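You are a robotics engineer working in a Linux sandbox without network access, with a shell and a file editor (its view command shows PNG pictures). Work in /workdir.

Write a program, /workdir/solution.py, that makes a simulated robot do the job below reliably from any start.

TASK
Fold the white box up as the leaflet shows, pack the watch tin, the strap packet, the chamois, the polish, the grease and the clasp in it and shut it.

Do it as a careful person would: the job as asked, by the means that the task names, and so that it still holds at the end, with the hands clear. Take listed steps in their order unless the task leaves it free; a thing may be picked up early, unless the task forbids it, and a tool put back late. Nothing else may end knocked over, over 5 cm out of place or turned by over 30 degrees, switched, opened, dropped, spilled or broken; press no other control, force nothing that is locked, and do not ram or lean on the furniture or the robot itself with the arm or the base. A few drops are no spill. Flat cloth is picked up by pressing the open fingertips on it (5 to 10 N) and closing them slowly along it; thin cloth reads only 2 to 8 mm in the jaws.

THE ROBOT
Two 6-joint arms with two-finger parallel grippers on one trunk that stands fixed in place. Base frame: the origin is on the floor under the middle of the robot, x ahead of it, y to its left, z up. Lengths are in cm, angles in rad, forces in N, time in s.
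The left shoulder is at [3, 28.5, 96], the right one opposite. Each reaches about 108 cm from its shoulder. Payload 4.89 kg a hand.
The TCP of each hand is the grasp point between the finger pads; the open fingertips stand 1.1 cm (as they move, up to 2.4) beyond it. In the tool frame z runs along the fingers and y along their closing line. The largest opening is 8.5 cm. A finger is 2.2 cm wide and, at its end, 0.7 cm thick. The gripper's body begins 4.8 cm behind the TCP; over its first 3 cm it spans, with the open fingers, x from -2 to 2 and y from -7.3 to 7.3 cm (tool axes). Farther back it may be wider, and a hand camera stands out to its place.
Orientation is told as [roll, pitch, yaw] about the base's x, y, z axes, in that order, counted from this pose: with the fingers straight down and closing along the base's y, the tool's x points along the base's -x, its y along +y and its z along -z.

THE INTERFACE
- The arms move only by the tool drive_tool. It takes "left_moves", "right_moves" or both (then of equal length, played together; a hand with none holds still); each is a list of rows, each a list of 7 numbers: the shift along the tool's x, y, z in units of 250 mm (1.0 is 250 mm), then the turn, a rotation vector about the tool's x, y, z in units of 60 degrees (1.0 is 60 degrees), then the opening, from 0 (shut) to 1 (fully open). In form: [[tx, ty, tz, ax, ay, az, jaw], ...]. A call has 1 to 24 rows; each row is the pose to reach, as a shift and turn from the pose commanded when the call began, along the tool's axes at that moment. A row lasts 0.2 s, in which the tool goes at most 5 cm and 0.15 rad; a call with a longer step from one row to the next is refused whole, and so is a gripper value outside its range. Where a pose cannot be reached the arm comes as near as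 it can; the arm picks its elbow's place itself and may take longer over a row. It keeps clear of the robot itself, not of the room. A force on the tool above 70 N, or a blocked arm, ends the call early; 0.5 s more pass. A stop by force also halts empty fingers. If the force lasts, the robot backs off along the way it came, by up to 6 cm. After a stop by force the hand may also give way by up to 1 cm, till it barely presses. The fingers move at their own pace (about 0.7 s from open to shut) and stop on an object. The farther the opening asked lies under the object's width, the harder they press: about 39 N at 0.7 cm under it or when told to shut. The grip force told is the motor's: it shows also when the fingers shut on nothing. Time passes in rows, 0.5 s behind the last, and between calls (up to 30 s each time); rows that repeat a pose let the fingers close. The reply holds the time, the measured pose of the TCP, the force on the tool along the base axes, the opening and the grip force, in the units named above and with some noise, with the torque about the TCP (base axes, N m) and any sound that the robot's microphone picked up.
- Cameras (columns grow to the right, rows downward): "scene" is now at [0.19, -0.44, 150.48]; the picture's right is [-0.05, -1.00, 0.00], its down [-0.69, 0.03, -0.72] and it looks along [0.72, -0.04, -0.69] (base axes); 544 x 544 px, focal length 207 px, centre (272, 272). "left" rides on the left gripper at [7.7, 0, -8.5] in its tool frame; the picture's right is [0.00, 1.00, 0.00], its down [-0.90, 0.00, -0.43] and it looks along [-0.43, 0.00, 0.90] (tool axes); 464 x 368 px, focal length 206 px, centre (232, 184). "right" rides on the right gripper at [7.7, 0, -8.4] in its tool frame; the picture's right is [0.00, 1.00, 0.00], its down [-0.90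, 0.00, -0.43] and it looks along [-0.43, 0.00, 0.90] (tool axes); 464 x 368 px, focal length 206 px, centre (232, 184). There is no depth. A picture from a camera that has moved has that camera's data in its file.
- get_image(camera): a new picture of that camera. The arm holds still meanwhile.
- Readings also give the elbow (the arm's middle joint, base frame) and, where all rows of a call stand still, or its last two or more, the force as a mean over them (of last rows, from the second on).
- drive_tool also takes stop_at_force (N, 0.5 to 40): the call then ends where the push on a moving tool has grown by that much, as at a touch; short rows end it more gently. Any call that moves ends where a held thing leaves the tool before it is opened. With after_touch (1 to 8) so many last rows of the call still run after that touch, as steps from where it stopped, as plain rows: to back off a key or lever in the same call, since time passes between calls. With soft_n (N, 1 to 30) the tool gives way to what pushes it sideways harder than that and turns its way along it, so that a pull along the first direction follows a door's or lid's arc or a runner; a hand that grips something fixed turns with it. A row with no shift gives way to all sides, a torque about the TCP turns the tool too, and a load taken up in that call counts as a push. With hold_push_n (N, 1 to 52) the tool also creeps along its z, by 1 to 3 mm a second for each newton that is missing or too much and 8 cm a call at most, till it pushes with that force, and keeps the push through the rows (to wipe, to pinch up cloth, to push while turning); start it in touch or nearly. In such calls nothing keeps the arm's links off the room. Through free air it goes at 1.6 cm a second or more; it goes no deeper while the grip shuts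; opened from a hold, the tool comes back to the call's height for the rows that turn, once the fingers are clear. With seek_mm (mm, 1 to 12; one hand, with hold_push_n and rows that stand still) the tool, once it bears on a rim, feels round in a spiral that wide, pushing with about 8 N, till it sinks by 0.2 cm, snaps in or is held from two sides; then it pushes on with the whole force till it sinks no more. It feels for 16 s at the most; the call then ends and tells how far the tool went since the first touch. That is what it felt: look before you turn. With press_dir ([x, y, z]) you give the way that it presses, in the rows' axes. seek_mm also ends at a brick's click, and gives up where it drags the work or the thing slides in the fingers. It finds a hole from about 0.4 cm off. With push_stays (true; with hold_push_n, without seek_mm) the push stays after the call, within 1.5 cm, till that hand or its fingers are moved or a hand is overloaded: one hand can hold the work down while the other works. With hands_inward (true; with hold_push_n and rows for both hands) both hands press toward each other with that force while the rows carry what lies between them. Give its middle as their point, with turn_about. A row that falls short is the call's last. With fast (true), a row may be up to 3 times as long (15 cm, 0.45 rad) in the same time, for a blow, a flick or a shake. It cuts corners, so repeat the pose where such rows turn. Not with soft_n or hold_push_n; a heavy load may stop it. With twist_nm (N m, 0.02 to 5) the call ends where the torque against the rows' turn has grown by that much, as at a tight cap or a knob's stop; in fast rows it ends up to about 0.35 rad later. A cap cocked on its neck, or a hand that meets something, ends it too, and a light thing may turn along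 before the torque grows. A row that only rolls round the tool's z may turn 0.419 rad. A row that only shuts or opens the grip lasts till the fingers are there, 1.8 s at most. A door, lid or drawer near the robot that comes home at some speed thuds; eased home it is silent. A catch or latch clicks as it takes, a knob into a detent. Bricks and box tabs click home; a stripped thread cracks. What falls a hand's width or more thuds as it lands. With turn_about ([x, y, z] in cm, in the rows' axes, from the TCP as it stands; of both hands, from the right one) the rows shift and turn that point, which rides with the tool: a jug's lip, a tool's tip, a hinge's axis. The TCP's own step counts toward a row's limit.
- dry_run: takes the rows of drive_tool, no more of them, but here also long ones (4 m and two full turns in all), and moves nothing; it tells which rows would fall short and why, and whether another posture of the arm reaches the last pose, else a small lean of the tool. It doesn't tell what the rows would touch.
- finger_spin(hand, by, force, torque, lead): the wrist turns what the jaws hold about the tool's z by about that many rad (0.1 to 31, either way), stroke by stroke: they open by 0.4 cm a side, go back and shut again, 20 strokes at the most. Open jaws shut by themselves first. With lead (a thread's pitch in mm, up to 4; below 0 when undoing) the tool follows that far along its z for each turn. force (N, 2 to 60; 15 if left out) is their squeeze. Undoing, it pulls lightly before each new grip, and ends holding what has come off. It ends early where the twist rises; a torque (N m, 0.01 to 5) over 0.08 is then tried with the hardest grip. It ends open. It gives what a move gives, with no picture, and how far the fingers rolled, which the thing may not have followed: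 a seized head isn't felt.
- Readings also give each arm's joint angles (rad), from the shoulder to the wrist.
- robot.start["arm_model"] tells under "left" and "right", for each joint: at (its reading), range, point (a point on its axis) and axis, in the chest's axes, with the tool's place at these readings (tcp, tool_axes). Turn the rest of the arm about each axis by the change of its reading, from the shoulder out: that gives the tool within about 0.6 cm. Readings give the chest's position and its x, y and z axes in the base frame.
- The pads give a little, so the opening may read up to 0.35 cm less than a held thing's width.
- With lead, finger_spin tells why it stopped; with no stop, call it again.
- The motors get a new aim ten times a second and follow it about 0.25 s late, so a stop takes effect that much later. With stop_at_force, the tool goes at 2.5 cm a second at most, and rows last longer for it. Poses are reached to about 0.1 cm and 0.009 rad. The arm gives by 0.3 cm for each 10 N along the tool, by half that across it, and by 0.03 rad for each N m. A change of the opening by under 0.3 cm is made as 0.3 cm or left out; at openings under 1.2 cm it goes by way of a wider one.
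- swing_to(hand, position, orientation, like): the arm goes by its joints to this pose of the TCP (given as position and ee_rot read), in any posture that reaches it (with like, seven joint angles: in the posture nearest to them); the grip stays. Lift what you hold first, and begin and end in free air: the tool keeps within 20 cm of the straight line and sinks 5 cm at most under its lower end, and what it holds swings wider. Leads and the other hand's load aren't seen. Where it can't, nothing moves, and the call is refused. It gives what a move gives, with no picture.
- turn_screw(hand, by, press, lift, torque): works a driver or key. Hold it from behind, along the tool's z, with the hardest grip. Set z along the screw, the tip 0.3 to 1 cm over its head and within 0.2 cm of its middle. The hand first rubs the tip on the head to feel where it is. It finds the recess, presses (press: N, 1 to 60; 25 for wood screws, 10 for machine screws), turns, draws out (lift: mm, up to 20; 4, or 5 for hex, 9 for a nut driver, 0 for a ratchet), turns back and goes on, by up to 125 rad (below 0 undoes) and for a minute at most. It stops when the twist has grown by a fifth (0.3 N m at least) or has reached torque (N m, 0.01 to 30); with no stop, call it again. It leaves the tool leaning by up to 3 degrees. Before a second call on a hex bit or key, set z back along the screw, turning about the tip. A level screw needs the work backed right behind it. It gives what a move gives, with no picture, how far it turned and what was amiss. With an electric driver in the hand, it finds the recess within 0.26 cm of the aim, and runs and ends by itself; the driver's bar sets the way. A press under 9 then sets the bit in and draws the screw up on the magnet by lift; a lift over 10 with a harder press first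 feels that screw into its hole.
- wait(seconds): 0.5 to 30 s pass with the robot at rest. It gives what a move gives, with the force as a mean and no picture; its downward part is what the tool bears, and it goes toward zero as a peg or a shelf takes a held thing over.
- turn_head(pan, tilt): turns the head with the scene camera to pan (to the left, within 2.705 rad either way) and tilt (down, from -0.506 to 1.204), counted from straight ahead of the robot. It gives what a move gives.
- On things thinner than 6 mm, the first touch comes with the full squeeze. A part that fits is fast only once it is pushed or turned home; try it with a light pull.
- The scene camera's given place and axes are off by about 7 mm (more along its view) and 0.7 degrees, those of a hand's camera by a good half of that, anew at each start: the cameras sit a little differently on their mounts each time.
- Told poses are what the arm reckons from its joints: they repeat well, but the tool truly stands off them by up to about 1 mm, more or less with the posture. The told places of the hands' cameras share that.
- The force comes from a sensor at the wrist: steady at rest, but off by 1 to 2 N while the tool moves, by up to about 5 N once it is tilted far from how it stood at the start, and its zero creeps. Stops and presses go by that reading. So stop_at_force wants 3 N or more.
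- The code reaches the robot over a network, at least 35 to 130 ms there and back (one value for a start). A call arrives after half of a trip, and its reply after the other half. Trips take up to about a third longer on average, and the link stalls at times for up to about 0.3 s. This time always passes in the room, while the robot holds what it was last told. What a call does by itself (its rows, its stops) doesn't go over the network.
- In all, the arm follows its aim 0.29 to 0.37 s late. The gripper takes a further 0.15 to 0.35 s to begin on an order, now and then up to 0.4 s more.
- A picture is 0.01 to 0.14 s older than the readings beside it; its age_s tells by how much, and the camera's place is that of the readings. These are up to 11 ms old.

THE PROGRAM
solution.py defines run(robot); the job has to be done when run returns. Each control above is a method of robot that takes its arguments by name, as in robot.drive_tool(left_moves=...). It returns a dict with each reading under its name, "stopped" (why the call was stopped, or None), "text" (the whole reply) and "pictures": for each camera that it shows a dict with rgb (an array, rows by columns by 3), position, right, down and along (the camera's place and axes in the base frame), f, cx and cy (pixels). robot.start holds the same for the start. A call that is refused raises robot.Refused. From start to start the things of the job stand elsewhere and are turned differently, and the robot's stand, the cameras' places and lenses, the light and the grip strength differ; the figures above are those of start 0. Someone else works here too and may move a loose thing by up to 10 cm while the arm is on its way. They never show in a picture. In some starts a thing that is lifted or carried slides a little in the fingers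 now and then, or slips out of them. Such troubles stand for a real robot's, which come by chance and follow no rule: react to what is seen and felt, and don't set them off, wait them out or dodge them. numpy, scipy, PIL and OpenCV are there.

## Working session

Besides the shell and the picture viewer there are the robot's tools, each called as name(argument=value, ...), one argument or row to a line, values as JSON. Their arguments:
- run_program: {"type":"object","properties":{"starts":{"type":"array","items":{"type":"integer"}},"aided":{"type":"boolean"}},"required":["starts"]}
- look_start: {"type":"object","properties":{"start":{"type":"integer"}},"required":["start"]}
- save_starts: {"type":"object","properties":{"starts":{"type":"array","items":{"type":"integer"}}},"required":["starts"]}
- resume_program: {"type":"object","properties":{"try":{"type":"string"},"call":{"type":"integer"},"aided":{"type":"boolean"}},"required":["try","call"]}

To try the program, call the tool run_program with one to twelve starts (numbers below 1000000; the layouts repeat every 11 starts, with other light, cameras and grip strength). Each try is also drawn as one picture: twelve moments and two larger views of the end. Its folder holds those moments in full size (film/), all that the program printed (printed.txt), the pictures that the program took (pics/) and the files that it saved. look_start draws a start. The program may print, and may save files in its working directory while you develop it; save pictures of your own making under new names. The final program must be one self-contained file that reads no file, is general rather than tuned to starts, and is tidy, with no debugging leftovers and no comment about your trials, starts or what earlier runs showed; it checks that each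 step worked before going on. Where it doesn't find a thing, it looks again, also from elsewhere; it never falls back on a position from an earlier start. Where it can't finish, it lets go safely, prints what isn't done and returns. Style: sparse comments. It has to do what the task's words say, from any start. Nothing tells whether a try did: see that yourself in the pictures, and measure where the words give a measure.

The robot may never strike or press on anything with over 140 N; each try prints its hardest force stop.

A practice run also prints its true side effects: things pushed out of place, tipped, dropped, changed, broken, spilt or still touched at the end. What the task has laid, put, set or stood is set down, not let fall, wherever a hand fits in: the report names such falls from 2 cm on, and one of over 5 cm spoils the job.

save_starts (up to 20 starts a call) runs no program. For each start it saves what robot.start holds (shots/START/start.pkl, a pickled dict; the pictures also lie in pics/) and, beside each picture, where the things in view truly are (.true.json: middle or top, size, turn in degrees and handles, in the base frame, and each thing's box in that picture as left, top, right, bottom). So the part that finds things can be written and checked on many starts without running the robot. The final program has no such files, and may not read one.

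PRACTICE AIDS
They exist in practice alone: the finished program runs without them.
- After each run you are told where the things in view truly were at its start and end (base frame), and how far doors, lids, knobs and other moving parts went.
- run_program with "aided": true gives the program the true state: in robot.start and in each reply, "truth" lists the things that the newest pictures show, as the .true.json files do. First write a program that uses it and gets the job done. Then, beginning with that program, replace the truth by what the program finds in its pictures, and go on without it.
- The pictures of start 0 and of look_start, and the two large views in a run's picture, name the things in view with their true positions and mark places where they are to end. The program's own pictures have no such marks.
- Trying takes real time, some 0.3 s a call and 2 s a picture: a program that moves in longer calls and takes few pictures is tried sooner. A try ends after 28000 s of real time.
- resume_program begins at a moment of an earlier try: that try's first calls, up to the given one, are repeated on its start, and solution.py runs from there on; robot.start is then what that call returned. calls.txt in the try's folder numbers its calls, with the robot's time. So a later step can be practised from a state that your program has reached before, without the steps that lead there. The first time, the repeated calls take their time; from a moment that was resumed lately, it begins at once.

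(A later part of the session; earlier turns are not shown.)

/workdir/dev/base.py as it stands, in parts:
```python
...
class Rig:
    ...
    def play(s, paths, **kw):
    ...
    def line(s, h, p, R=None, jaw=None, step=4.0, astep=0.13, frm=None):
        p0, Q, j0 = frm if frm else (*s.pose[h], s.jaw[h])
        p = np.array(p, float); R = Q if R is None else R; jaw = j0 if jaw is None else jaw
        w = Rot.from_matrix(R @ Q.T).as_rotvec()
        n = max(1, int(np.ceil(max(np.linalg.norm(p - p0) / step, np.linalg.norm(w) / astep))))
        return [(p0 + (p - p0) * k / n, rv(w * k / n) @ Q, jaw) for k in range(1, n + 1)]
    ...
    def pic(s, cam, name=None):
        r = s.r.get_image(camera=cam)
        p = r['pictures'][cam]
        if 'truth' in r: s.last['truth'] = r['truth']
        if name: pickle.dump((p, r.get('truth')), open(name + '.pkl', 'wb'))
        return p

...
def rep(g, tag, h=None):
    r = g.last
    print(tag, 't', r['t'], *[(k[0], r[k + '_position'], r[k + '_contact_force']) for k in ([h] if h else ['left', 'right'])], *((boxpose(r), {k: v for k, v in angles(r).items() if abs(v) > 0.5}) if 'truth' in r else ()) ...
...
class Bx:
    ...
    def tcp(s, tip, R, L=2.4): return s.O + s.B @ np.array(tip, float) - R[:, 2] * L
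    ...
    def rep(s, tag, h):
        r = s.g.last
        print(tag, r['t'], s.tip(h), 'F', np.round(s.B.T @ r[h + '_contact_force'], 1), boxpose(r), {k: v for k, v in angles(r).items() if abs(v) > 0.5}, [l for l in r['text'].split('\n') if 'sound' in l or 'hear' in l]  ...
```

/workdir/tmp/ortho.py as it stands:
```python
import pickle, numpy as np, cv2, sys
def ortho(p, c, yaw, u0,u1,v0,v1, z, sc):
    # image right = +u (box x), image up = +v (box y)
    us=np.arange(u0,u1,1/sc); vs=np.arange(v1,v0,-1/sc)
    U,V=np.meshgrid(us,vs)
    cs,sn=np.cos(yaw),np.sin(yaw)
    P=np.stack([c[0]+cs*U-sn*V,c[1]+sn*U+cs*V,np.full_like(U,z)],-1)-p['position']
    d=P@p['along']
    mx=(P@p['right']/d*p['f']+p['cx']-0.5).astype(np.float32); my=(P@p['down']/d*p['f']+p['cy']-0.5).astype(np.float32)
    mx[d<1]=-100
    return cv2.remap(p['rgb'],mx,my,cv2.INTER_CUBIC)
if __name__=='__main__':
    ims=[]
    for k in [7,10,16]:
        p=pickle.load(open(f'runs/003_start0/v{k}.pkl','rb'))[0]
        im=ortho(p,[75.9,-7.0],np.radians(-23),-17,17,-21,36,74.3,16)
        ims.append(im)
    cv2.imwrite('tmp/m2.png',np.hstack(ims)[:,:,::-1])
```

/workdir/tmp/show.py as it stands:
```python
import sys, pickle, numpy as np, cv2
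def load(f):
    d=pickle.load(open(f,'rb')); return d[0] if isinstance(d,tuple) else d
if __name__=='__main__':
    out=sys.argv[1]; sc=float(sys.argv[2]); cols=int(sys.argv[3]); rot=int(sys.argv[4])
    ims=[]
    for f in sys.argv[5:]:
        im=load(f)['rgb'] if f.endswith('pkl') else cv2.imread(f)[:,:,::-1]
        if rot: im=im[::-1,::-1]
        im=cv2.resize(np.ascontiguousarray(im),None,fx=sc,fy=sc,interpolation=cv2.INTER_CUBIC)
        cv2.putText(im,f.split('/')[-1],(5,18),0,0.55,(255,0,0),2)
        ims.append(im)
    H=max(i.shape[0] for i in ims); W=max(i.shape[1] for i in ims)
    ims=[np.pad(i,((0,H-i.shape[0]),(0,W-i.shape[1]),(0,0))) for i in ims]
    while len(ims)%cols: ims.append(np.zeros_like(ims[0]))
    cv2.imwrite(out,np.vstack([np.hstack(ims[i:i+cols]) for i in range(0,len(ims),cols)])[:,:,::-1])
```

run_program(
  starts=[0,1,6],
  aided=true,
)

```text
start 0: the program ran to its end; ended at 17 s after 12 calls; force stops 0; side effects: post box is still touched; picture: runs/010_start0/film.png
truly, at the start (base frame, cm): white box middle [75.9, -7.0, 74.1], turned -23.0 degrees; watch tin middle [98.1, -51.0, 75.1], turned 47.0 degrees; white box inside top [76.0, -6.9, 74.3], turned -23.0 degrees; strap packet middle [82.6, -52.8, 74.9], turned 75.0 degrees; chamois middle [81.9, 33.1, 74.8], turned 13.0 degrees; polish middle [77.0, -35.9, 74.9], turned -19.0 degrees; grease middle [93.8, 29.4, 74.9], turned 21.0 degrees; clasp middle [66.9, 22.6, 74.8], turned -130.0 degrees; white box left back ear middle [68.6, 8.0, 74.1], turned to 0.0 degrees (shut 90.0, open 0.0); white box left lid wing middle [73.7, 17.7, 74.1], turned to 0.0 degrees (shut 90.0, open 0.0); white box lid middle [84.3, 12.9, 74.1], turned to 0.0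 degrees (shut 90.0, open 0.0); white box back wall middle [80.2, 3.2, 74.1], turned to -0.0 degrees (shut 90.0, open 0.0); white box left side middle [64.3, -2.2, 74.1], turned to 0.0 degrees (shut 90.0, open 0.0); white box lid flap middle [88.2, 22.3, 74.1], turned to 0.0 degrees (shut 90.0, open 0.0); white box right lid wing middle [95.1, 8.8, 74.1], turned to 0.0 degrees (shut 90.0, open 0.0); white box right back ear middle [91.8, -1.7, 74.1], turned to 0.0 degrees (shut 90.0, open 0.0)
truly, at the end (base frame, cm): white box middle [76.1, -7.1, 74.1], turned -23.0 degrees; white box inside top [76.2, -6.9, 74.3], turned -23.0 degrees; polish middle [77.0, -35.9, 74.9], turned -19.0 degrees; grease middle [93.8, 29.4, 74.9], turned 21.0 degrees; clasp middle [66.9, 22.6, 74.8], turned -130.0 degrees; white box left side middle [64.5, -2.2, 74.2], turned to 0.0 degrees (shut 90.0, open 0.0); white box right side middle [87.7, -11.9, 74.2], turned to 0.0 degrees (shut 90.0, open 0.0); white box front wall middle [71.9, -17.3, 74.2], turned to 0.0 degrees (shut 90.0, open 0.0); white box left back ear middle [68.8, 7.9, 74.2], turned to 0.0 degrees (shut 90.0, open 0.0); white box left front ear middle [60.2, -12.6, 74.2], turned to 0.0 degrees (shut 90.0, open 0.0); white box back wall middle [80.4, 3.2, 74.1], turned to 0.0 degrees (shut 90.0, open 0.0); white box right front ear middle [83.4, -22.3, 74.2], turned to 0.0 degrees (shut 90.0, open 0.0); white box wall top middle [70.8, -19.8, 74.2], turned to -0.0 degrees (shut 90.0, open 0.0); white box right back ear middle [91.9, -1.7, 74.2], turned to 0.0 degrees (shut 90.0, open 0.0); white box inner wall middle [69.8, -22.3, 74.2], turned to -0.0 degrees (shut 90.0, open 0.0); white box left lid wing middle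 [73.9, 17.6, 74.2], turned to -0.0 degrees (shut 90.0, open 0.0)
truly, parts that move: white box left back ear turns from 90 (shut) to 0 (open) degrees: 0 at the start, 0 to 0 on the way, 0 at the end; white box left lid wing turns from 90 (shut) to 0 (open) degrees: 0 at the start, 0 to 0 on the way, -0 at the end; white box lid turns from 90 (shut) to 0 (open) degrees: 0 at the start, 0 to 0 on the way, 0 at the end; white box back wall turns from 90 (shut) to 0 (open) degrees: -0 at the start, -0 to -0 on the way, 0 at the end; white box left side turns from 90 (shut) to 0 (open) degrees: 0 at the start, 0 to 11.5 on the way, 0 at the end; white box lid flap turns from 90 (shut) to 0 (open) degrees: 0 at the start, 0 to 0 on the way, 0 at the end; white box right lid wing turns from 90 (shut) to 0 (open) degrees: 0 at the start, 0 to 0 on the way, 0 at the end; white box right back ear turns from 90 (shut) to 0 (open) degrees: 0 at the start, 0 to 0 on the way, 0 at the end
pad10
hold 6.2 [ 4.01 -0.04  0.64] F [-6.4 -4.2 28.2] ([75.9, -7.0, 74.1], -23.0, 0) {} 
STOPPED stopped in row 6 (left hand): the force on the tool changed by as much
touch 9.6 [-11.48  -0.    -1.1 ] F [-0.5 -0.4  1.8] ([76.0, -7.0, 74.1], -23.0, 0) {} 
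push 11.3 [-10.44   0.05  -1.08] F [-8.3  1.1  0.3] ([76.1, -7.1, 74.1], -23.0, 0) {} 
lift 12.6 [-10.4    0.05  -0.62] F [-8.   0.9 -1.8] ([76.1, -7.1, 74.1], -23.0, 0) {'left side': 5.6} 
lift 13.8 [-10.28   0.04  -0.12] F [-6.6  0.9 -3. ] ([76.1, -7.1, 74.1], -23.0, 0) {'left side': 11.5} 
lift 15.1 [-9.87  0.02  0.78] F [-0.3  0.6 -0.6] ([76.1, -7.1, 74.1], -23.0, 0) {} 
lift 16.4 [-9.52 -0.01  1.34] F [-0.1  0.2 -0.3] ([76.1, -7.1, 74.1], -23.0, 0) {}

start 1: the program ran to its end; ended at 17 s after 12 calls; force stops 0; side effects: post box is still touched; picture: runs/010_start1/film.png
truly, at the start (base frame, cm): white box middle [79.3, -3.1, 74.1], turned -17.0 degrees; watch tin middle [102.9, -35.8, 75.1], turned 122.0 degrees; white box inside top [79.4, -2.9, 74.3], turned -17.0 degrees; strap packet middle [63.5, -35.0, 74.9], turned -87.0 degrees; chamois middle [91.0, 44.4, 74.8], turned -1.0 degrees; polish middle [84.2, -29.7, 74.9], turned -79.0 degrees; grease middle [97.3, 32.4, 74.9], turned -74.0 degrees; clasp middle [81.0, 41.1, 74.8], turned 172.0 degrees; white box left lid wing middle [74.6, 21.2, 74.1], turned to 0.0 degrees (shut 90.0, open 0.0); white box left front ear middle [64.1, -10.2, 74.1], turned to -0.0 degrees (shut 90.0, open 0.0); white box inner wall middle [74.5, -18.9, 74.1], turned to -0.0 degrees (shut 90.0, open 0.0); white box left back ear middle [70.5, 11.1, 74.1], turned to 0.0 degrees (shut 90.0, open 0.0); white box wall top middle [75.3, -16.3, 74.1], turned to -0.0 degrees (shut 90.0, open 0.0); white box front wall middle [76.1, -13.7, 74.1], turned to -0.0 degrees (shut 90.0, open 0.0); white box lid middle [85.6, 17.6, 74.1], turned to 0.0 degrees (shut 90.0, open 0.0); white box lid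 flap middle [88.5, 27.3, 74.1], turned to 0.0 degrees (shut 90.0, open 0.0)
truly, at the end (base frame, cm): white box middle [79.7, -3.2, 74.1], turned -17.0 degrees; white box inside top [79.8, -3.0, 74.3], turned -17.0 degrees; strap packet middle [63.5, -35.0, 74.9], turned -87.0 degrees; polish middle [84.2, -29.7, 74.9], turned -79.0 degrees; white box left side middle [67.7, 0.4, 74.3], turned to 3.4 degrees (shut 90.0, open 0.0); white box right side middle [91.7, -6.8, 74.2], turned to 0.0 degrees (shut 90.0, open 0.0); white box front wall middle [76.5, -13.8, 74.2], turned to 0.0 degrees (shut 90.0, open 0.0); white box left back ear middle [70.9, 11.0, 74.3], turned to 0.0 degrees (shut 90.0, open 0.0); white box left front ear middle [64.5, -10.3, 74.3], turned to 0.0 degrees (shut 90.0, open 0.0); white box back wall middle [82.9, 7.4, 74.1], turned to 0.0 degrees (shut 90.0, open 0.0); white box right front ear middle [88.5, -17.6, 74.2], turned to 0.0 degrees (shut 90.0, open 0.0); white box wall top middle [75.7, -16.4, 74.2], turned to -0.0 degrees (shut 90.0, open 0.0); white box right back ear middle [94.9, 3.8, 74.2], turned to 0.0 degrees (shut 90.0, open 0.0); white box inner wall middle [75.0, -19.0, 74.2], turned to -0.0 degrees (shut 90.0, open 0.0); white box left lid wing middle [75.0, 21.2, 74.2], turned to 0.0 degrees (shut 90.0, open 0.0); white box lid middle [85.9, 17.5, 74.2], turned to -0.0 degrees (shut 90.0, open 0.0)
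truly, parts that move: white box left lid wing turns from 90 (shut) to 0 (open) degrees: 0 at the start, 0 to 0 on the way, 0 at the end; white box left front ear turns from 90 (shut) to 0 (open) degrees: -0 at the start, -0 to -0 on the way, 0 at the end; white box inner wall turns from 90 (shut) to 0 (open) degrees: -0 at the start, -0 to -0 on the way, -0 at the end; white box left back ear turns from 90 (shut) to 0 (open) degrees: 0 at the start, 0 to 0 on the way, 0 at the end; white box wall top turns from 90 (shut) to 0 (open) degrees: -0 at the start, -0 to -0 on the way, -0 at the end; white box front wall turns from 90 (shut) to 0 (open) degrees: -0 at the start, -0 to -0 on the way, 0 at the end; white box lid turns from 90 (shut) to 0 (open) degrees: 0 at the start, 0 to 0 on the way, -0 at the end; white box lid flap turns from 90 (shut) to 0 (open) degrees: 0 at the start, 0 to 0 on the way, 0 at the end
outer
hold 6.1 [4.03 0.01 0.57] F [-8.4 -4.  29.8] ([79.3, -3.1, 74.1], -17.0, 0) {} 
STOPPED stopped in row 6 (left hand): the force on the tool changed by as much
touch 9.7 [-16.55   0.03   0.  ] F [-0.5 -0.4  1.8] ([79.3, -3.1, 74.1], -17.0, 0) {} 
push 11.4 [-15.21   0.05   0.02] F [-10.1   0.5   3.6] ([79.5, -3.1, 74.1], -17.0, 0) {} 
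lift 12.7 [-15.09   0.03   0.4 ] F [-9.1  1.1 -1.4] ([79.6, -3.2, 74.1], -17.0, 0) {'left side': 4.8} 
lift 14.0 [-14.94   0.03   0.96] F [-11.6   0.3  -1.3] ([79.7, -3.2, 74.1], -17.0, 0) {'left side': 11.7} 
lift 15.3 [-14.72   0.03   1.59] F [-10.3   0.5  -2. ] ([79.7, -3.2, 74.1], -17.0, 0) {'left side': 19.6} 
lift 16.6 [-14.47   0.1    2.39] F [ 0.  -0.7  0.1] ([79.7, -3.2, 74.1], -17.0, 0) {'left side': 3.4}

start 6: the program ran to its end; ended at 16 s after 12 calls; force stops 0; side effects: post box is still touched; picture: runs/010_start6/film.png
truly, at the start (base frame, cm): white box middle [79.2, -5.7, 74.1], turned -6.0 degrees; watch tin middle [74.2, -40.2, 75.1], turned -82.0 degrees; white box inside top [79.2, -5.5, 74.3], turned -6.0 degrees; strap packet middle [96.9, -36.1, 74.9], turned -95.0 degrees; chamois middle [81.0, 47.2, 74.8], turned 127.0 degrees; polish middle [73.4, -31.4, 74.9], turned 178.0 degrees; grease middle [87.7, 30.2, 74.9], turned 180.0 degrees; clasp middle [69.9, 29.9, 74.8], turned -81.0 degrees; white box left front ear middle [65.5, -15.5, 74.1], turned to -0.0 degrees (shut 90.0, open 0.0); white box inner wall middle [77.4, -22.1, 74.1], turned to -0.0 degrees (shut 90.0, open 0.0); white box wall top middle [77.7, -19.4, 74.1], turned to -0.0 degrees (shut 90.0, open 0.0); white box front wall middle [78.0, -16.7, 74.1], turned to -0.0 degrees (shut 90.0, open 0.0); white box left side middle [66.7, -4.3, 74.1], turned to 0.0 degrees (shut 90.0, open 0.0); white box left lid wing middle [70.0, 17.4, 74.1], turned to 0.0 degrees (shut 90.0, open 0.0); white box left back ear middle [67.9, 6.7, 74.1], turned to 0.0 degrees (shut 90.0, open 0.0); white box lid middle [81.5, 15.8, 74.1], turned to 0.0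 degrees (shut 90.0, open 0.0)
truly, at the end (base frame, cm): white box middle [79.3, -5.7, 74.1], turned -6.0 degrees; white box inside top [79.3, -5.5, 74.3], turned -6.0 degrees; strap packet middle [96.9, -36.1, 74.9], turned -95.0 degrees; polish middle [73.4, -31.4, 74.9], turned 178.0 degrees; grease middle [87.7, 30.2, 74.9], turned 180.0 degrees; white box left side middle [66.8, -4.3, 74.2], turned to 0.6 degrees (shut 90.0, open 0.0); white box right side middle [91.8, -7.0, 74.2], turned to 0.0 degrees (shut 90.0, open 0.0); white box front wall middle [78.1, -16.7, 74.2], turned to 0.0 degrees (shut 90.0, open 0.0); white box left front ear middle [65.6, -15.5, 74.2], turned to 0.0 degrees (shut 90.0, open 0.0); white box left back ear middle [68.0, 6.7, 74.2], turned to 0.0 degrees (shut 90.0, open 0.0); white box back wall middle [80.5, 5.4, 74.1], turned to 0.0 degrees (shut 90.0, open 0.0); white box right front ear middle [90.5, -18.2, 74.2], turned to 0.0 degrees (shut 90.0, open 0.0); white box wall top middle [77.8, -19.4, 74.2], turned to -0.0 degrees (shut 90.0, open 0.0); white box right back ear middle [92.9, 3.9, 74.2], turned to 0.0 degrees (shut 90.0, open 0.0); white box inner wall middle [77.5, -22.1, 74.2], turned to -0.0 degrees (shut 90.0, open 0.0); white box left lid wing middle [70.2, 17.4, 74.2], turned to 0.0 degrees (shut 90.0, open 0.0)
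truly, parts that move: white box left front ear turns from 90 (shut) to 0 (open) degrees: -0 at the start, -0 to -0 on the way, 0 at the end; white box inner wall turns from 90 (shut) to 0 (open) degrees: -0 at the start, -0 to -0 on the way, -0 at the end; white box wall top turns from 90 (shut) to 0 (open) degrees: -0 at the start, -0 to -0 on the way, -0 at the end; white box front wall turns from 90 (shut) to 0 (open) degrees: -0 at the start, -0 to -0 on the way, 0 at the end; white box left side turns from 90 (shut) to 0 (open) degrees: 0 at the start, 0 to 5.5 on the way, 0.6 at the end; white box left lid wing turns from 90 (shut) to 0 (open) degrees: 0 at the start, 0 to 0 on the way, 0 at the end; white box left back ear turns from 90 (shut) to 0 (open) degrees: 0 at the start, 0 to 0 on the way, 0 at the end; white box lid turns from 90 (shut) to 0 (open) degrees: 0 at the start, 0 to 0 on the way, 0 at the end
pad6
hold 5.7 [4.04 0.   0.57] F [-8.5 -1.2 28.9] ([79.2, -5.7, 74.1], -6.0, 0) {} 
STOPPED stopped in row 6 (left hand): the force on the tool changed by as much
touch 9.2 [-11.42   0.    -1.1 ] F [-0.2  0.5  1.4] ([79.2, -5.7, 74.1], -6.0, 0) {} 
push 10.9 [-10.56   0.    -1.08] F [-3.8  0.5  0.8] ([79.2, -5.7, 74.1], -6.0, 0) {} 
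lift 12.2 [-10.47   0.03  -0.6 ] F [-3.9  0.3 -2.8] ([79.3, -5.7, 74.1], -6.0, 0) {'left side': 5.5} 
lift 13.5 [-10.23   0.02   0.13] F [0.1 0.2 0.7] ([79.3, -5.7, 74.1], -6.0, 0) {'left side': 0.6} 
lift 14.8 [-9.84  0.01  0.71] F [-0.6  0.6 -0.3] ([79.3, -5.7, 74.1], -6.0, 0) {'left side': 0.6} 
lift 16.1 [-9.46  0.01  1.31] F [-0.3  0.7 -0.1] ([79.3, -5.7, 74.1], -6.0, 0) {'left side': 0.6}
```

```bash
cd /workdir; for d in $(ls -d runs/* | tail -3); do cat $d/printed.txt | cut -c1-200; done
```

```text
pad10
hold 6.2 [ 4.01 -0.04  0.64] F [-6.4 -4.2 28.2] ([75.9, -7.0, 74.1], -23.0, 0) {} 
STOPPED stopped in row 6 (left hand): the force on the tool changed by as much
touch 9.6 [-11.48  -0.    -1.1 ] F [-0.5 -0.4  1.8] ([76.0, -7.0, 74.1], -23.0, 0) {} 
push 11.3 [-10.44   0.05  -1.08] F [-8.3  1.1  0.3] ([76.1, -7.1, 74.1], -23.0, 0) {} 
lift 12.6 [-10.4    0.05  -0.62] F [-8.   0.9 -1.8] ([76.1, -7.1, 74.1], -23.0, 0) {'left side': 5.6} 
lift 13.8 [-10.28   0.04  -0.12] F [-6.6  0.9 -3. ] ([76.1, -7.1, 74.1], -23.0, 0) {'left side': 11.5} 
lift 15.1 [-9.87  0.02  0.78] F [-0.3  0.6 -0.6] ([76.1, -7.1, 74.1], -23.0, 0) {} 
lift 16.4 [-9.52 -0.01  1.34] F [-0.1  0.2 -0.3] ([76.1, -7.1, 74.1], -23.0, 0) {} 
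outer
hold 6.1 [4.03 0.01 0.57] F [-8.4 -4.  29.8] ([79.3, -3.1, 74.1], -17.0, 0) {} 
STOPPED stopped in row 6 (left hand): the force on the tool changed by as much
touch 9.7 [-16.55   0.03   0.  ] F [-0.5 -0.4  1.8] ([79.3, -3.1, 74.1], -17.0, 0) {} 
push 11.4 [-15.21   0.05   0.02] F [-10.1   0.5   3.6] ([79.5, -3.1, 74.1], -17.0, 0) {} 
lift 12.7 [-15.09   0.03   0.4 ] F [-9.1  1.1 -1.4] ([79.6, -3.2, 74.1], -17.0, 0) {'left side': 4.8} 
lift 14.0 [-14.94   0.03   0.96] F [-11.6   0.3  -1.3] ([79.7, -3.2, 74.1], -17.0, 0) {'left side': 11.7} 
lift 15.3 [-14.72   0.03   1.59] F [-10.3   0.5  -2. ] ([79.7, -3.2, 74.1], -17.0, 0) {'left side': 19.6} 
lift 16.6 [-14.47   0.1    2.39] F [ 0.  -0.7  0.1] ([79.7, -3.2, 74.1], -17.0, 0) {'left side': 3.4} 
pad6
hold 5.7 [4.04 0.   0.57] F [-8.5 -1.2 28.9] ([79.2, -5.7, 74.1], -6.0, 0) {} 
STOPPED stopped in row 6 (left hand): the force on the tool changed by as much
touch 9.2 [-11.42   0.    -1.1 ] F [-0.2  0.5  1.4] ([79.2, -5.7, 74.1], -6.0, 0) {} 
push 10.9 [-10.56   0.    -1.08] F [-3.8  0.5  0.8] ([79.2, -5.7, 74.1], -6.0, 0) {} 
lift 12.2 [-10.47   0.03  -0.6 ] F [-3.9  0.3 -2.8] ([79.3, -5.7, 74.1], -6.0, 0) {'left side': 5.5} 
lift 13.5 [-10.23   0.02   0.13] F [0.1 0.2 0.7] ([79.3, -5.7, 74.1], -6.0, 0) {'left side': 0.6} 
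lift 14.8 [-9.84  0.01  0.71] F [-0.6  0.6 -0.3] ([79.3, -5.7, 74.1], -6.0, 0) {'left side': 0.6} 
lift 16.1 [-9.46  0.01  1.31] F [-0.3  0.7 -0.1] ([79.3, -5.7, 74.1], -6.0, 0) {'left side': 0.6} 
```

```bash
cd /workdir; cat > dev/t1.py <<'E'
def run(robot):
    g = Rig(robot); b = Bx(g)
    def arc(a, r=3.2):
        a=np.radians(a); s,c=np.sin(a),np.cos(a)
        return np.array([-10.15-r*c-0.15*s, -3, 0.13+r*s-0.15*c])
    R=g.pose['left'][1]
    lead=-R[:,0]*1.1
    def path(aa, r=3.2): return [(b.tcp(arc(a,r),R)-lead,R,0) for a in aa]
    for top in (60,90,110,130,150):
        g.play({'left':path(np.linspace(max(30,top-60),top,8))+path([top])}); b.rep(f'top{top}','left')
        g.play({'left':path(np.linspace(top,max(10,top-55),6))}); b.rep('  back','left')
    g.last=robot.wait(seconds=5); b.rep('w','left')
    g.last=robot.wait(seconds=10); b.rep('w','left')
    g.pic('left','c'); g.pic('right','d')
E
cat dev/base.py dev/t1.py > solution.py; tail -3 runs/009_start0/calls.txt
```

```text
40 52.9 s wait
41 52.9 s get_image
42 53.0 s get_image
```

resume_program(
  try="009_start0",
  call=40,
  aided=true,
)

```text
start 0: the program ran to its end; ended at 92 s after 14 calls; force stops 0; side effects: post box is still touched; post box left side is still touched; picture: runs/011_start0/film.png
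truly, at the start (base frame, cm): white box middle [75.9, -7.0, 74.1], turned -23.0 degrees; watch tin middle [98.1, -51.0, 75.1], turned 47.0 degrees; white box inside top [76.0, -6.9, 74.3], turned -23.0 degrees; strap packet middle [82.6, -52.8, 74.9], turned 75.0 degrees; chamois middle [81.9, 33.1, 74.8], turned 13.0 degrees; polish middle [77.0, -35.9, 74.9], turned -19.0 degrees; grease middle [93.8, 29.4, 74.9], turned 21.0 degrees; clasp middle [66.9, 22.6, 74.8], turned -130.0 degrees; white box left back ear middle [68.6, 8.0, 74.1], turned to 0.0 degrees (shut 90.0, open 0.0); white box left lid wing middle [73.7, 17.7, 74.1], turned to 0.0 degrees (shut 90.0, open 0.0); white box lid middle [84.3, 12.9, 74.1], turned to 0.0 degrees (shut 90.0, open 0.0); white box back wall middle [80.2, 3.2, 74.1], turned to -0.0 degrees (shut 90.0, open 0.0); white box left side middle [64.3, -2.2, 74.1], turned to 0.0 degrees (shut 90.0, open 0.0); white box lid flap middle [88.2, 22.3, 74.1], turned to 0.0 degrees (shut 90.0, open 0.0); white box right lid wing middle [95.1, 8.8, 74.1], turned to 0.0 degrees (shut 90.0, open 0.0); white box right back ear middle [91.8, -1.7, 74.1], turned to 0.0 degrees (shut 90.0, open 0.0)
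truly, at the end (base frame, cm): white box middle [68.0, -3.4, 74.1], turned -27.0 degrees; white box inside top [68.1, -3.3, 74.3], turned -27.0 degrees; strap packet middle [82.6, -52.8, 74.9], turned 75.0 degrees; polish middle [77.0, -35.9, 74.9], turned -19.0 degrees; clasp middle [64.5, 23.7, 74.8], turned -116.0 degrees; white box left side middle [59.2, 1.0, 76.6], turned to 95.7 degrees (shut 90.0, open 0.0); white box left front ear middle [54.1, -9.1, 76.5], turned to -0.9 degrees (shut 90.0, open 0.0); white box front wall middle [63.1, -13.4, 74.2], turned to 0.0 degrees (shut 90.0, open 0.0); white box wall top middle [61.9, -15.8, 74.2], turned to -0.0 degrees (shut 90.0, open 0.0); white box right side middle [79.3, -9.1, 74.2], turned to 0.0 degrees (shut 90.0, open 0.0); white box right front ear middle [74.2, -19.1, 74.2], turned to 0.0 degrees (shut 90.0, open 0.0); white box inner wall middle [60.7, -18.2, 74.2], turned to -0.0 degrees (shut 90.0, open 0.0); white box back wall middle [73.0, 6.5, 74.1], turned to 0.0 degrees (shut 90.0, open 0.0); white box left back ear middle [64.0, 10.9, 76.5], turned to -0.9 degrees (shut 90.0, open 0.0); white box right back ear middle [84.2, 0.8, 74.2], turned to 0.0 degrees (shut 90.0, open 0.0); white box lid middle [77.7, 15.9, 74.1], turned to -0.0 degrees (shut 90.0, open 0.0)
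truly, parts that move: white box left back ear turns from 90 (shut) to 0 (open) degrees: 0 at the start, -11 to 0 on the way, -0.9 at the end; white box left lid wing turns from 90 (shut) to 0 (open) degrees: 0 at the start, 0 to 0 on the way, 0 at the end; white box lid turns from 90 (shut) to 0 (open) degrees: 0 at the start, 0 to 0 on the way, -0 at the end; white box back wall turns from 90 (shut) to 0 (open) degrees: -0 at the start, -0 to -0 on the way, 0 at the end; white box left side turns from 90 (shut) to 0 (open) degrees: 0 at the start, 0 to 140.4 on the way, 95.7 at the end; white box lid flap turns from 90 (shut) to 0 (open) degrees: 0 at the start, 0 to 0 on the way, 0 at the end; white box right lid wing turns from 90 (shut) to 0 (open) degrees: 0 at the start, 0 to 0 on the way, 0 at the end; white box right back ear turns from 90 (shut) to 0 (open) degrees: 0 at the start, 0 to 0 on the way, 0 at the end
top60 55.3 [-12.92  -3.13   2.24] F [-5.  -0.7 -3.5] ([68.0, -3.4, 74.1], -26.0, 0) {'left side': 59.1} 
  back 57.2 [-14.22  -3.11   0.  ] F [-0.4  0.7  0.4] ([68.0, -3.4, 74.1], -26.0, 0) {'left side': 28.9} 
top90 59.7 [-11.32  -3.09   2.8 ] F [-5.3 -0.  -2.9] ([68.0, -3.4, 74.1], -26.0, 0) {'left side': 87.8} 
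  back 61.6 [-13.75  -3.11   1.31] F [-0.4  0.1  0.2] ([68.0, -3.4, 74.1], -26.0, 0) {'left side': 43.3} 
top110 64.0 [-10.19  -3.09   2.66] F [-5.9  0.7 -1.1] ([68.0, -3.4, 74.1], -26.0, 0) {'left side': 107.3} 
  back 65.9 [-13.03  -3.06   2.13] F [-0.7  1.   0. ] ([68.0, -3.4, 74.1], -26.0, 0) {'left side': 57.0} 
top130 68.4 [-9.2  -3.09  2.24] F [-5.6  0.1  0.7] ([68.0, -3.4, 74.1], -27.0, 0) {'left side': 125.7} 
  back 71.1 [-12.01  -3.09   2.61] F [-1.3  0.5  0.1] ([68.0, -3.4, 74.1], -27.0, 0) {'left side': 75.5} 
top150 73.6 [-8.55 -3.07  1.62] F [-10.4   0.1   7.1] ([68.0, -3.4, 74.1], -27.0, 0) {'left side': 140.4, 'left front ear': -11.0, 'left back ear': -11.0} 
  back 75.5 [-10.85  -3.04   2.76] F [-1.5  1.4 -0.6] ([68.0, -3.4, 74.1], -27.0, 0) {'left side': 96.1, 'left front ear': -0.9} 
w 81.0 [-10.85  -3.08   2.75] F [-1.5  1.  -0.1] ([68.0, -3.4, 74.1], -27.0, 0) {'left side': 95.8, 'left front ear': -0.9} 
w 91.5 [-10.85  -3.08   2.75] F [-1.6  1.2 -0.3] ([68.0, -3.4, 74.1], -27.0, 0) {'left side': 95.7, 'left front ear': -0.9}
```

```bash
cd /workdir; d=$(ls -d runs/* | tail -1); python3 tmp/show.py tmp/m.png 1.3 2 1 $d/{c,d}.pkl
```

```text
(no output)
```

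View /workdir/tmp/m.png

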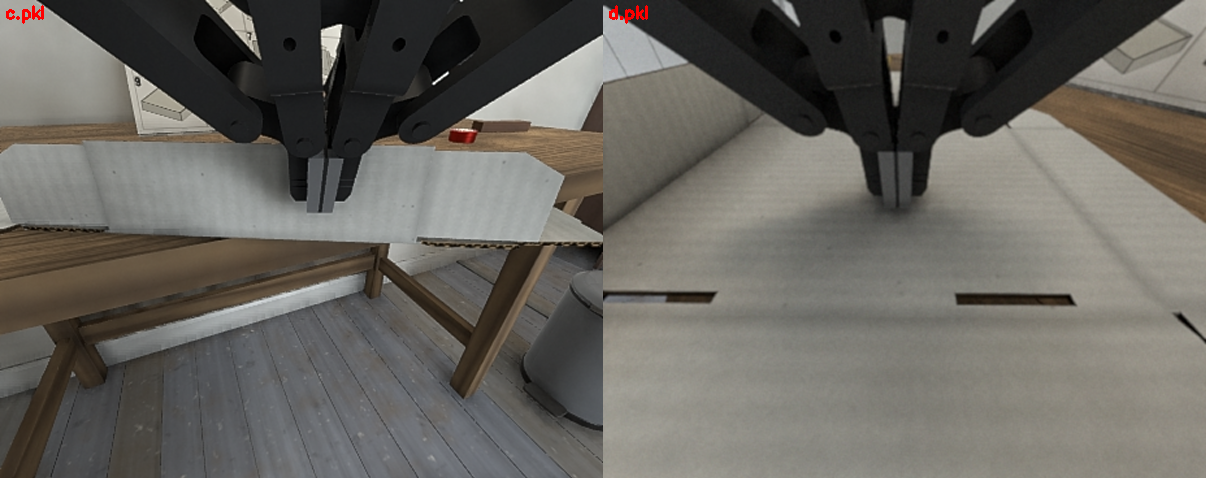

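```bash
cd /workdir; cat > tmp/top.py <<'E'
import pickle, numpy as np, cv2, sys
sys.path.insert(0,'tmp')
from ortho import ortho
ims=[]
sc=3
for s in range(11):
    d=pickle.load(open(f'shots/{s}/start.pkl','rb'))
    im=ortho(d['pictures']['scene'],[0,0],-np.pi/2,-80,80,45,135,74,sc).copy()
    for x in (60,100): cv2.line(im,(0,int((135-x)*sc)),(480,int((135-x)*sc)),(0,255,255),1)
    cv2.line(im,(240,0),(240,300),(0,255,255),1)
    cv2.putText(im,str(s),(5,20),0,0.7,(255,0,0),2)
    ims.append(im)
ims.append(np.zeros_like(ims[0]))
cv2.imwrite('tmp/m.png',np.vstack([np.hstack(ims[i*3:i*3+3]) for i in range(4)])[:,:,::-1])
E
python3 tmp/top.py; grep -h -o '"name": "leaflet[^}]*' shots/*/pics/*.true.json | sort -u | cut -c1-200
```

```text
(no output)
```

View /workdir/tmp/m.png

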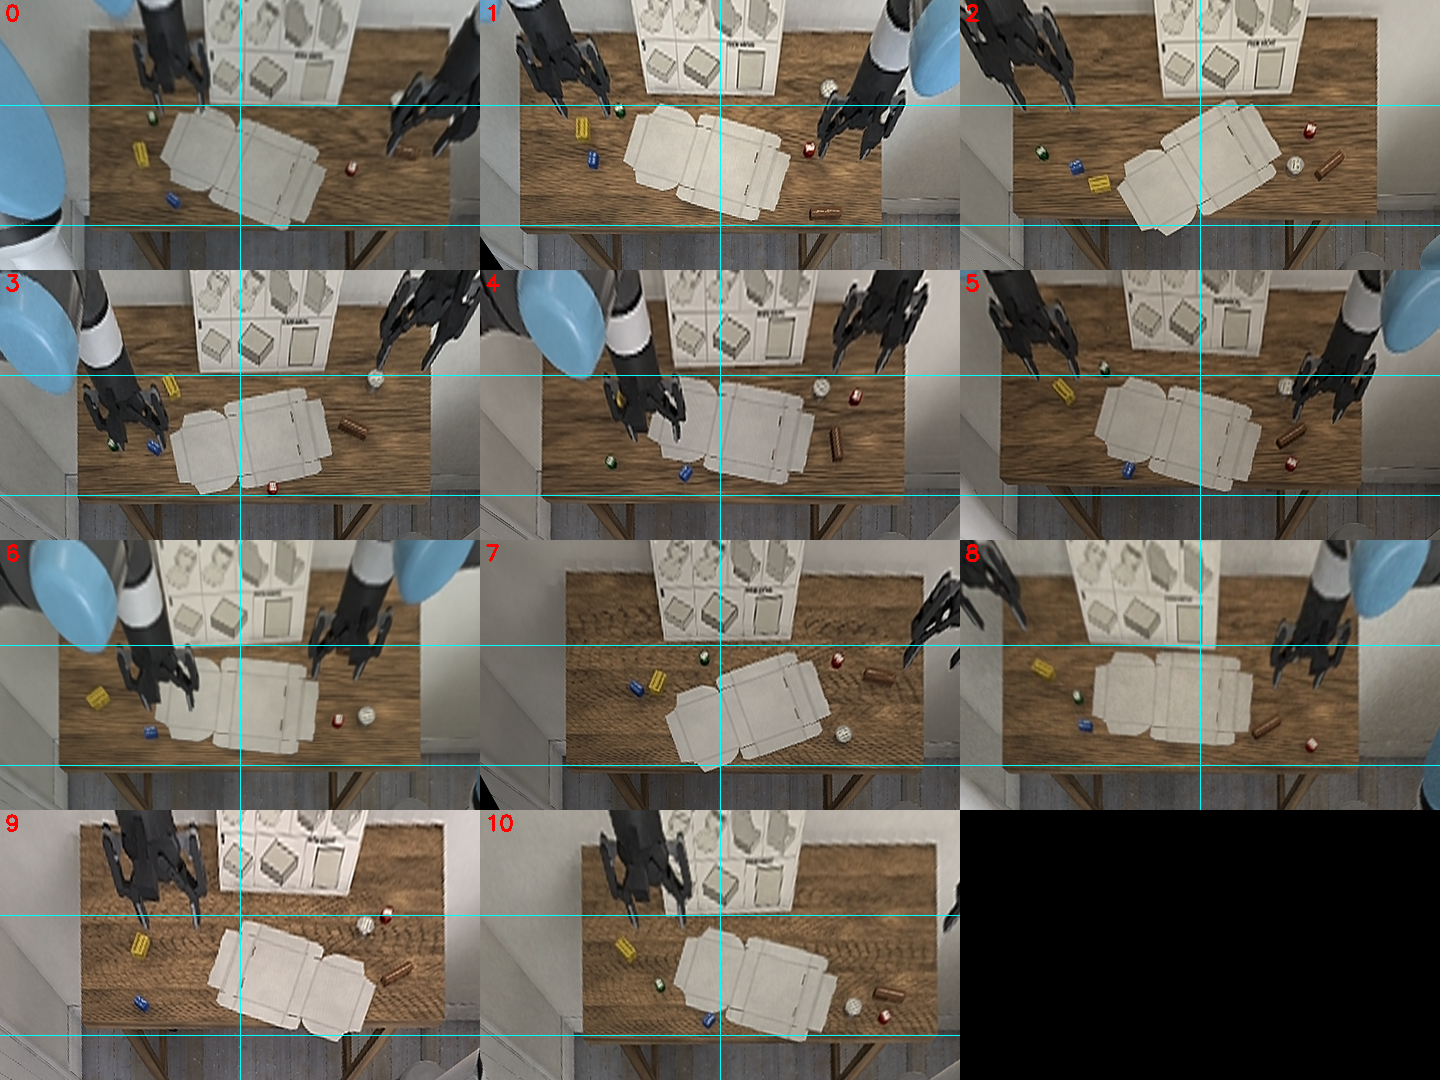

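```bash
cd /workdir; cat > dev/kin.py <<'E'
import numpy as np, pickle
from scipy.spatial.transform import Rotation as Rot
d=pickle.load(open('/workdir/shots/0/start.pkl','rb'))
AM=d['arm_model']; CH=np.array([0,0,96.])
IDX=[0,1,3,4,5,6]
def fk(h,q):
    m=AM[h]; R=np.eye(3); t=np.zeros(3); pts=[]; axs=[]
    for i,k in enumerate(IDX):
        a=np.array(m['axis'][k]); a/=np.linalg.norm(a); p=np.array(m['point'][k])
        pts.append(R@p+t+CH); axs.append(R@a)
        Q=Rot.from_rotvec(a*(q[i]-m['at'][k])).as_matrix()
        t=R@(p-Q@p)+t; R=R@Q
    return R@np.array(m['tcp'])+t+CH, R@np.array(m['tool_axes']).T, np.array(pts), np.array(axs)
def ik(h,p,R,q=None):
    m=AM[h]; q=np.array([m['at'][k] for k in IDX]) if q is None else q.copy()
    lo,hi=np.array([m['range'][k] for k in IDX]).T
    for it in range(80):
        P,Q,pts,axs=fk(h,q)
        e=np.r_[p-P,30*Rot.from_matrix(R@Q.T).as_rotvec()]
        if np.linalg.norm(e)<0.02: break
        J=np.vstack([np.cross(axs,P-pts).T,30*axs.T])
        dq=np.linalg.solve(J.T@J+1.0*np.eye(6),J.T@e)
        q=np.clip(q+dq*min(1,0.3/np.abs(dq).max()),lo,hi)
    return q,np.linalg.norm(e)
E
cat > dev/base.py <<'E'
import numpy as np, cv2, pickle, json
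from scipy.spatial.transform import Rotation as Rot
np.set_printoptions(suppress=True, precision=2, linewidth=200)
R0 = np.diag([-1.0, 1.0, -1.0])
rad = np.radians
def rpy2R(e): return Rot.from_euler('xyz', e).as_matrix() @ R0
def rv(v): return Rot.from_rotvec(np.asarray(v, float)).as_matrix()
def frame(z, x):
    z = np.array(z, float); z /= np.linalg.norm(z)
    x = np.array(x, float); x -= z * (x @ z); x /= np.linalg.norm(x)
    return np.column_stack([x, np.cross(z, x), z])
def reach(jaw):
    y = 3.7 - 4.27 * (1 - jaw)
    return 1.1 + np.sqrt(5.75 ** 2 - y * y) - 4.4
HAND = {-1: 'left', 1: 'right'}
HW, HL, H, T = 10.15, 8.65, 4.8, 0.3

class Rig:
    def __init__(s, robot):
        s.r = robot; s.last = robot.start; s.pose = {}; s.truth = {}; s.note(robot.start)
        for h in ('left', 'right'):
            s.sync(h, min(1, s.last[h + '_finger_gap'] / 8.5))
    def note(s, r):
        s.seen = [t['name'] for t in r.get('truth', [])]
        for t in r.get('truth', []): s.truth[t['name']] = t
    def meas(s, h): return np.array(s.last[h + '_position'], float), rpy2R(s.last[h + '_ee_rot'])
    def sync(s, h, jaw=None):
        s.pose[h] = (*s.meas(h), s.pose[h][2] if jaw is None else jaw)
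    def play(s, paths, **kw):
        n = max(len(p) for p in paths.values())
        for i in range(0, n, 24):
            args = {}
            for h, p in paths.items():
                p = (list(p) + [p[-1]] * (n - len(p)))[i:i + 24]
                p0, Q, _ = s.pose[h]
                args[h + '_moves'] = [list(map(float, [*(Q.T @ (a - p0) / 25), *(Rot.from_matrix(Q.T @ R).as_rotvec() / (np.pi / 3)), j])) for a, R, j in p]
                s.pose[h] = p[-1]
            s.last = s.r.drive_tool(**args, **kw); s.note(s.last)
            known = ('t:', 'left', 'right', 'chest', 'head', 'stopped in row')
            extra = [l for l in s.last['text'].split('\n') if not l.startswith(known) or 'short' in l]
            if extra: print('TEXT', extra)
            if s.last['stopped']:
                if 'as was asked' not in s.last['stopped']: print('STOPPED', s.last['stopped'][:200])
                for h in s.pose: s.sync(h)
                break
            bad = [h for h in paths if np.linalg.norm(s.pose[h][0] - s.meas(h)[0]) > 1.5 or Rot.from_matrix(s.pose[h][1].T @ s.meas(h)[1]).magnitude() > 0.08]
            if bad:
                print('SHORT', bad, [s.meas(h)[0] - s.pose[h][0] for h in bad])
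                for h in bad: s.sync(h)
                break
        return s.last
    def rows(s, h, ways):
        out = []; p0, Q, j0 = s.pose[h]
        for p, R, j, step in ways:
            R = Q if R is None else R; j = j0 if j is None else j; p = np.array(p, float)
            w = Rot.from_matrix(R @ Q.T).as_rotvec()
            n = max(1, int(np.ceil(max(np.linalg.norm(p - p0) / step, np.linalg.norm(w) / 0.14) - 1e-6)))
            out += [(p0 + (p - p0) * k / n, rv(w * k / n) @ Q, j) for k in range(1, n + 1)]
            p0, Q, j0 = p, R, j
        return out
    def move(s, left=None, right=None, **kw):
        return s.play({h: s.rows(h, w) for h, w in (('left', left), ('right', right)) if w}, **kw)
    def pic(s, cam, name=None):
        r = s.r.get_image(camera=cam); s.note(r)
        p = r['pictures'][cam]
        if name: pickle.dump((p, r.get('truth')), open(name + '.pkl', 'wb'))
        return p
    def wait(s, t): s.last = s.r.wait(seconds=t); s.note(s.last)

class Bx:
    def __init__(s, g):
        s.g = g; s.upd()
    def upd(s):
        t = s.g.truth['white box']; c = t['centre']; yaw = rad(t['yaw'])
        for n in ('front wall', 'back wall'):
            if 'white box ' + n in s.g.seen:
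                a = np.array(s.g.truth['white box ' + n]['axis']) * (1 if n == 'back wall' else -1)
                if abs(a[2]) < 0.02: yaw = (yaw + np.unwrap([yaw, np.arctan2(a[1], a[0])])[1]) / 2; break
        s.yaw = yaw; s.B = rv([0, 0, yaw]); s.O = np.array([c[0], c[1], 74.0])
    def R(s, z, x): return s.B @ frame(z, x)
    def W(s, p): return s.O + s.B @ np.array(p, float)
    def at(s, p, R, jaw=0, step=4.5, off=(0, 0)):
        return (s.W(p) - R @ [off[0], off[1], reach(jaw)], R, jaw, step)
    def tip(s, h):
        p, R = s.g.meas(h)
        return s.B.T @ (p + R[:, 2] * reach(s.g.pose[h][2]) - s.O)
    def rep(s, tag, *hs):
        g = s.g; r = g.last; t = g.truth['white box']
        short = lambda n: ''.join(w[0] for w in n[10:].split()).upper() if n != 'white box lid' else 'LID'
        print(f"{tag} t={r['t']}", *[f"{h[0]}{s.tip(h)} F{np.round(s.B.T @ r[h + '_contact_force'], 1)}" + (f" gap {r[h + '_finger_gap']}" if g.pose[h][2] or r[h + '_finger_gap'] > 0.05 else '') for h in hs], 'box', t['centre'], t['yaw'], t['tilt'] or '',
              ' '.join(f"{short(n)}={v['now']:.0f}" + ('' if n in g.seen else '?') for n, v in sorted(g.truth.items()) if abs(v.get('now', 0)) > 1))
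E
cat > dev/fold.py <<'E'

def lift(g, h, dz=8, jaw=None):
    p, R, j = g.pose[h]
    return (p + [0, 0, dz], R, j if jaw is None else jaw, 4.5)

def drag(g, b, goal, yaw1):
    s = -1 if np.cos(b.yaw) > 0 else 1
    pts = {HAND[s]: np.array([6.0 * s, 19, 0]), HAND[-s]: np.array([-3.0 * s, 1, 0])}
    Rs = {HAND[k]: frame([0.3, 0.25 * k, -1], [-1, 0, 0]) for k in (-1, 1)}
    def low(R): return 1.1 * abs(R[2, 0]) + 0.75 * abs(R[2, 1])
    g.move(**{h: [b.at(p + [0, 0, 8], Rs[h]), b.at(p + [0, 0, 1.5], Rs[h])] for h, p in pts.items()})
    g.move(**{h: [b.at(p + [0, 0, T + low(Rs[h]) - 0.25], Rs[h], step=0.5)] for h, p in pts.items()})
    b.rep('press', 'left', 'right')
    dy = (yaw1 - b.yaw + np.pi) % (2 * np.pi) - np.pi
    rows = {h: [] for h in pts}
    n = 24
    for k in range(1, n + 1):
        f = k / n
        O = b.O + (np.r_[goal, 74.0] - b.O) * min(1, f * 1.6); B = rv([0, 0, b.yaw + dy * f])
        for h, p in pts.items():
            rows[h].append((O + B @ (p + [0, 0, T + low(Rs[h]) - 0.25]) - Rs[h][:, 2] * reach(0), Rs[h], 0))
    g.play(rows)
    b.upd(); b.rep('dragged', 'left', 'right')
    g.move(**{h: [lift(g, h, 6)] for h in pts})

def holder(b, s, u=2.0, v=1.5, tilt=22, n=22):
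    R = b.R([-s * np.sin(rad(tilt)), 0, -np.cos(rad(tilt))], [s, 0, 0])
    z = T + 1.1 * np.sin(rad(tilt))
    return [b.at([s * u, v, 8], R), b.at([s * u, v, z + 0.6], R, step=3), b.at([s * u, v, z - 0.028 * n], R, step=0.5)]

def side_pt(s, a, r, v):
    a = rad(a)
    return [s * (HW + r * np.cos(a) + 0.15 * np.sin(a)), v, 0.15 + r * np.sin(a) - 0.15 * np.cos(a)]

def fold_side(g, b, s, top=140):
    h, o = HAND[s], HAND[-s]
    R = b.R([-s * 0.5, 0, -0.866], [s, 0, 0]); off = (-1.1, 0)
    g.move(**{o: holder(b, -s), h: [b.at([s * 17, -7, 8], R, off=off), b.at([s * 17, -7, 1], R, off=off)]})
    b.upd(); b.rep('held', o)
    w = [b.at([s * 16.5, -7, -1.5], R, off=off, step=1.5), b.at([s * 15.3, -7, -2], R, off=off, step=1), b.at([s * 14.2, -7, -1], R, off=off, step=1)]
    w += [b.at(side_pt(s, a, 3.7, -7), R, off=off, step=1) for a in np.arange(0, top + 1, 10)]
    g.move(**{h: w}); b.rep('side top', h)
    g.wait(2); b.rep('side top', h)
    g.move(**{h: [b.at(side_pt(s, a, 4.2, -7), R, off=off, step=2) for a in np.arange(top - 20, 39, -20)]}); b.rep('side free', h)

def fold_ear(g, b, s, e, top=150, side=72):
    h = HAND[s]
    up = np.array([s * np.cos(rad(side)), 0, np.sin(rad(side))]); out = np.array([s * np.sin(rad(side)), 0, -np.cos(rad(side))]); al = np.array([0, e, 0])
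    R = b.R(-up, out)
    root = np.array([s * HW, e * 8.2, 0.15]) + up * 2.3
    def pt(a, r=3.8, gap=0):
        a = rad(a); d = al * np.cos(a) - out * np.sin(a); n = out * np.cos(a) + al * np.sin(a)
        return root + d * r + n * (0.15 + gap) + out * 1.1 * np.clip(3 * np.cos(a), -1, 1) + al * 0.75 * np.clip(3 * np.sin(a), -1, 1)
    t = b.tip(h)
    w = [b.at([s * 17, t[1], 3.5], R), b.at(pt(0, gap=2.5), R), b.at(pt(0, gap=0.5), R, step=2)] + [b.at(pt(a), R, step=1.5) for a in np.arange(15, top + 1, 15)]
    g.move(**{h: w}); b.rep('ear top', h)
    g.move(**{h: [b.at(pt(top - 25, gap=0.5), R, step=2), b.at(pt(top - 25, gap=0.5) + up * 5, R, step=2), b.at([s * 17, e * 6, 8], R)]}); b.rep('ear free', h)

EDGE = {(76, -7): 59, (79, -3): 59, (82, -6): 63, (79, -10): 59, (81, -9): 59, (78, 0): 63, (79, -6): 59, (80, -16): 59, (82, 1): 59, (79, -12): 63, (75, -19): 59}
E
cat > dev/t1.py <<'E'
def run(robot):
    g = Rig(robot); b = Bx(g)
    edge = EDGE[min(EDGE, key=lambda k: np.hypot(*(b.O[:2] - k)))]
    g.r.turn_head(pan=0, tilt=0.85)
    drag(g, b, [edge + 3.6, b.O[1] * 0.7], -np.pi / 2)
    g.pic('scene', 's0'); b.upd()
    for s, top in ((-1, 140), (1, 150)):
        fold_side(g, b, s, top)
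        g.pic(HAND[s], f'a{s}')
        fold_ear(g, b, s, -1, 135)
        fold_ear(g, b, s, 1, 165)
        g.move(**{HAND[-s]: [lift(g, HAND[-s], 8)]})
        g.pic('scene', f's{s}'); b.upd(); b.rep('done')
E
cat dev/base.py dev/fold.py dev/t1.py > solution.py
```

```text
(no output)
```

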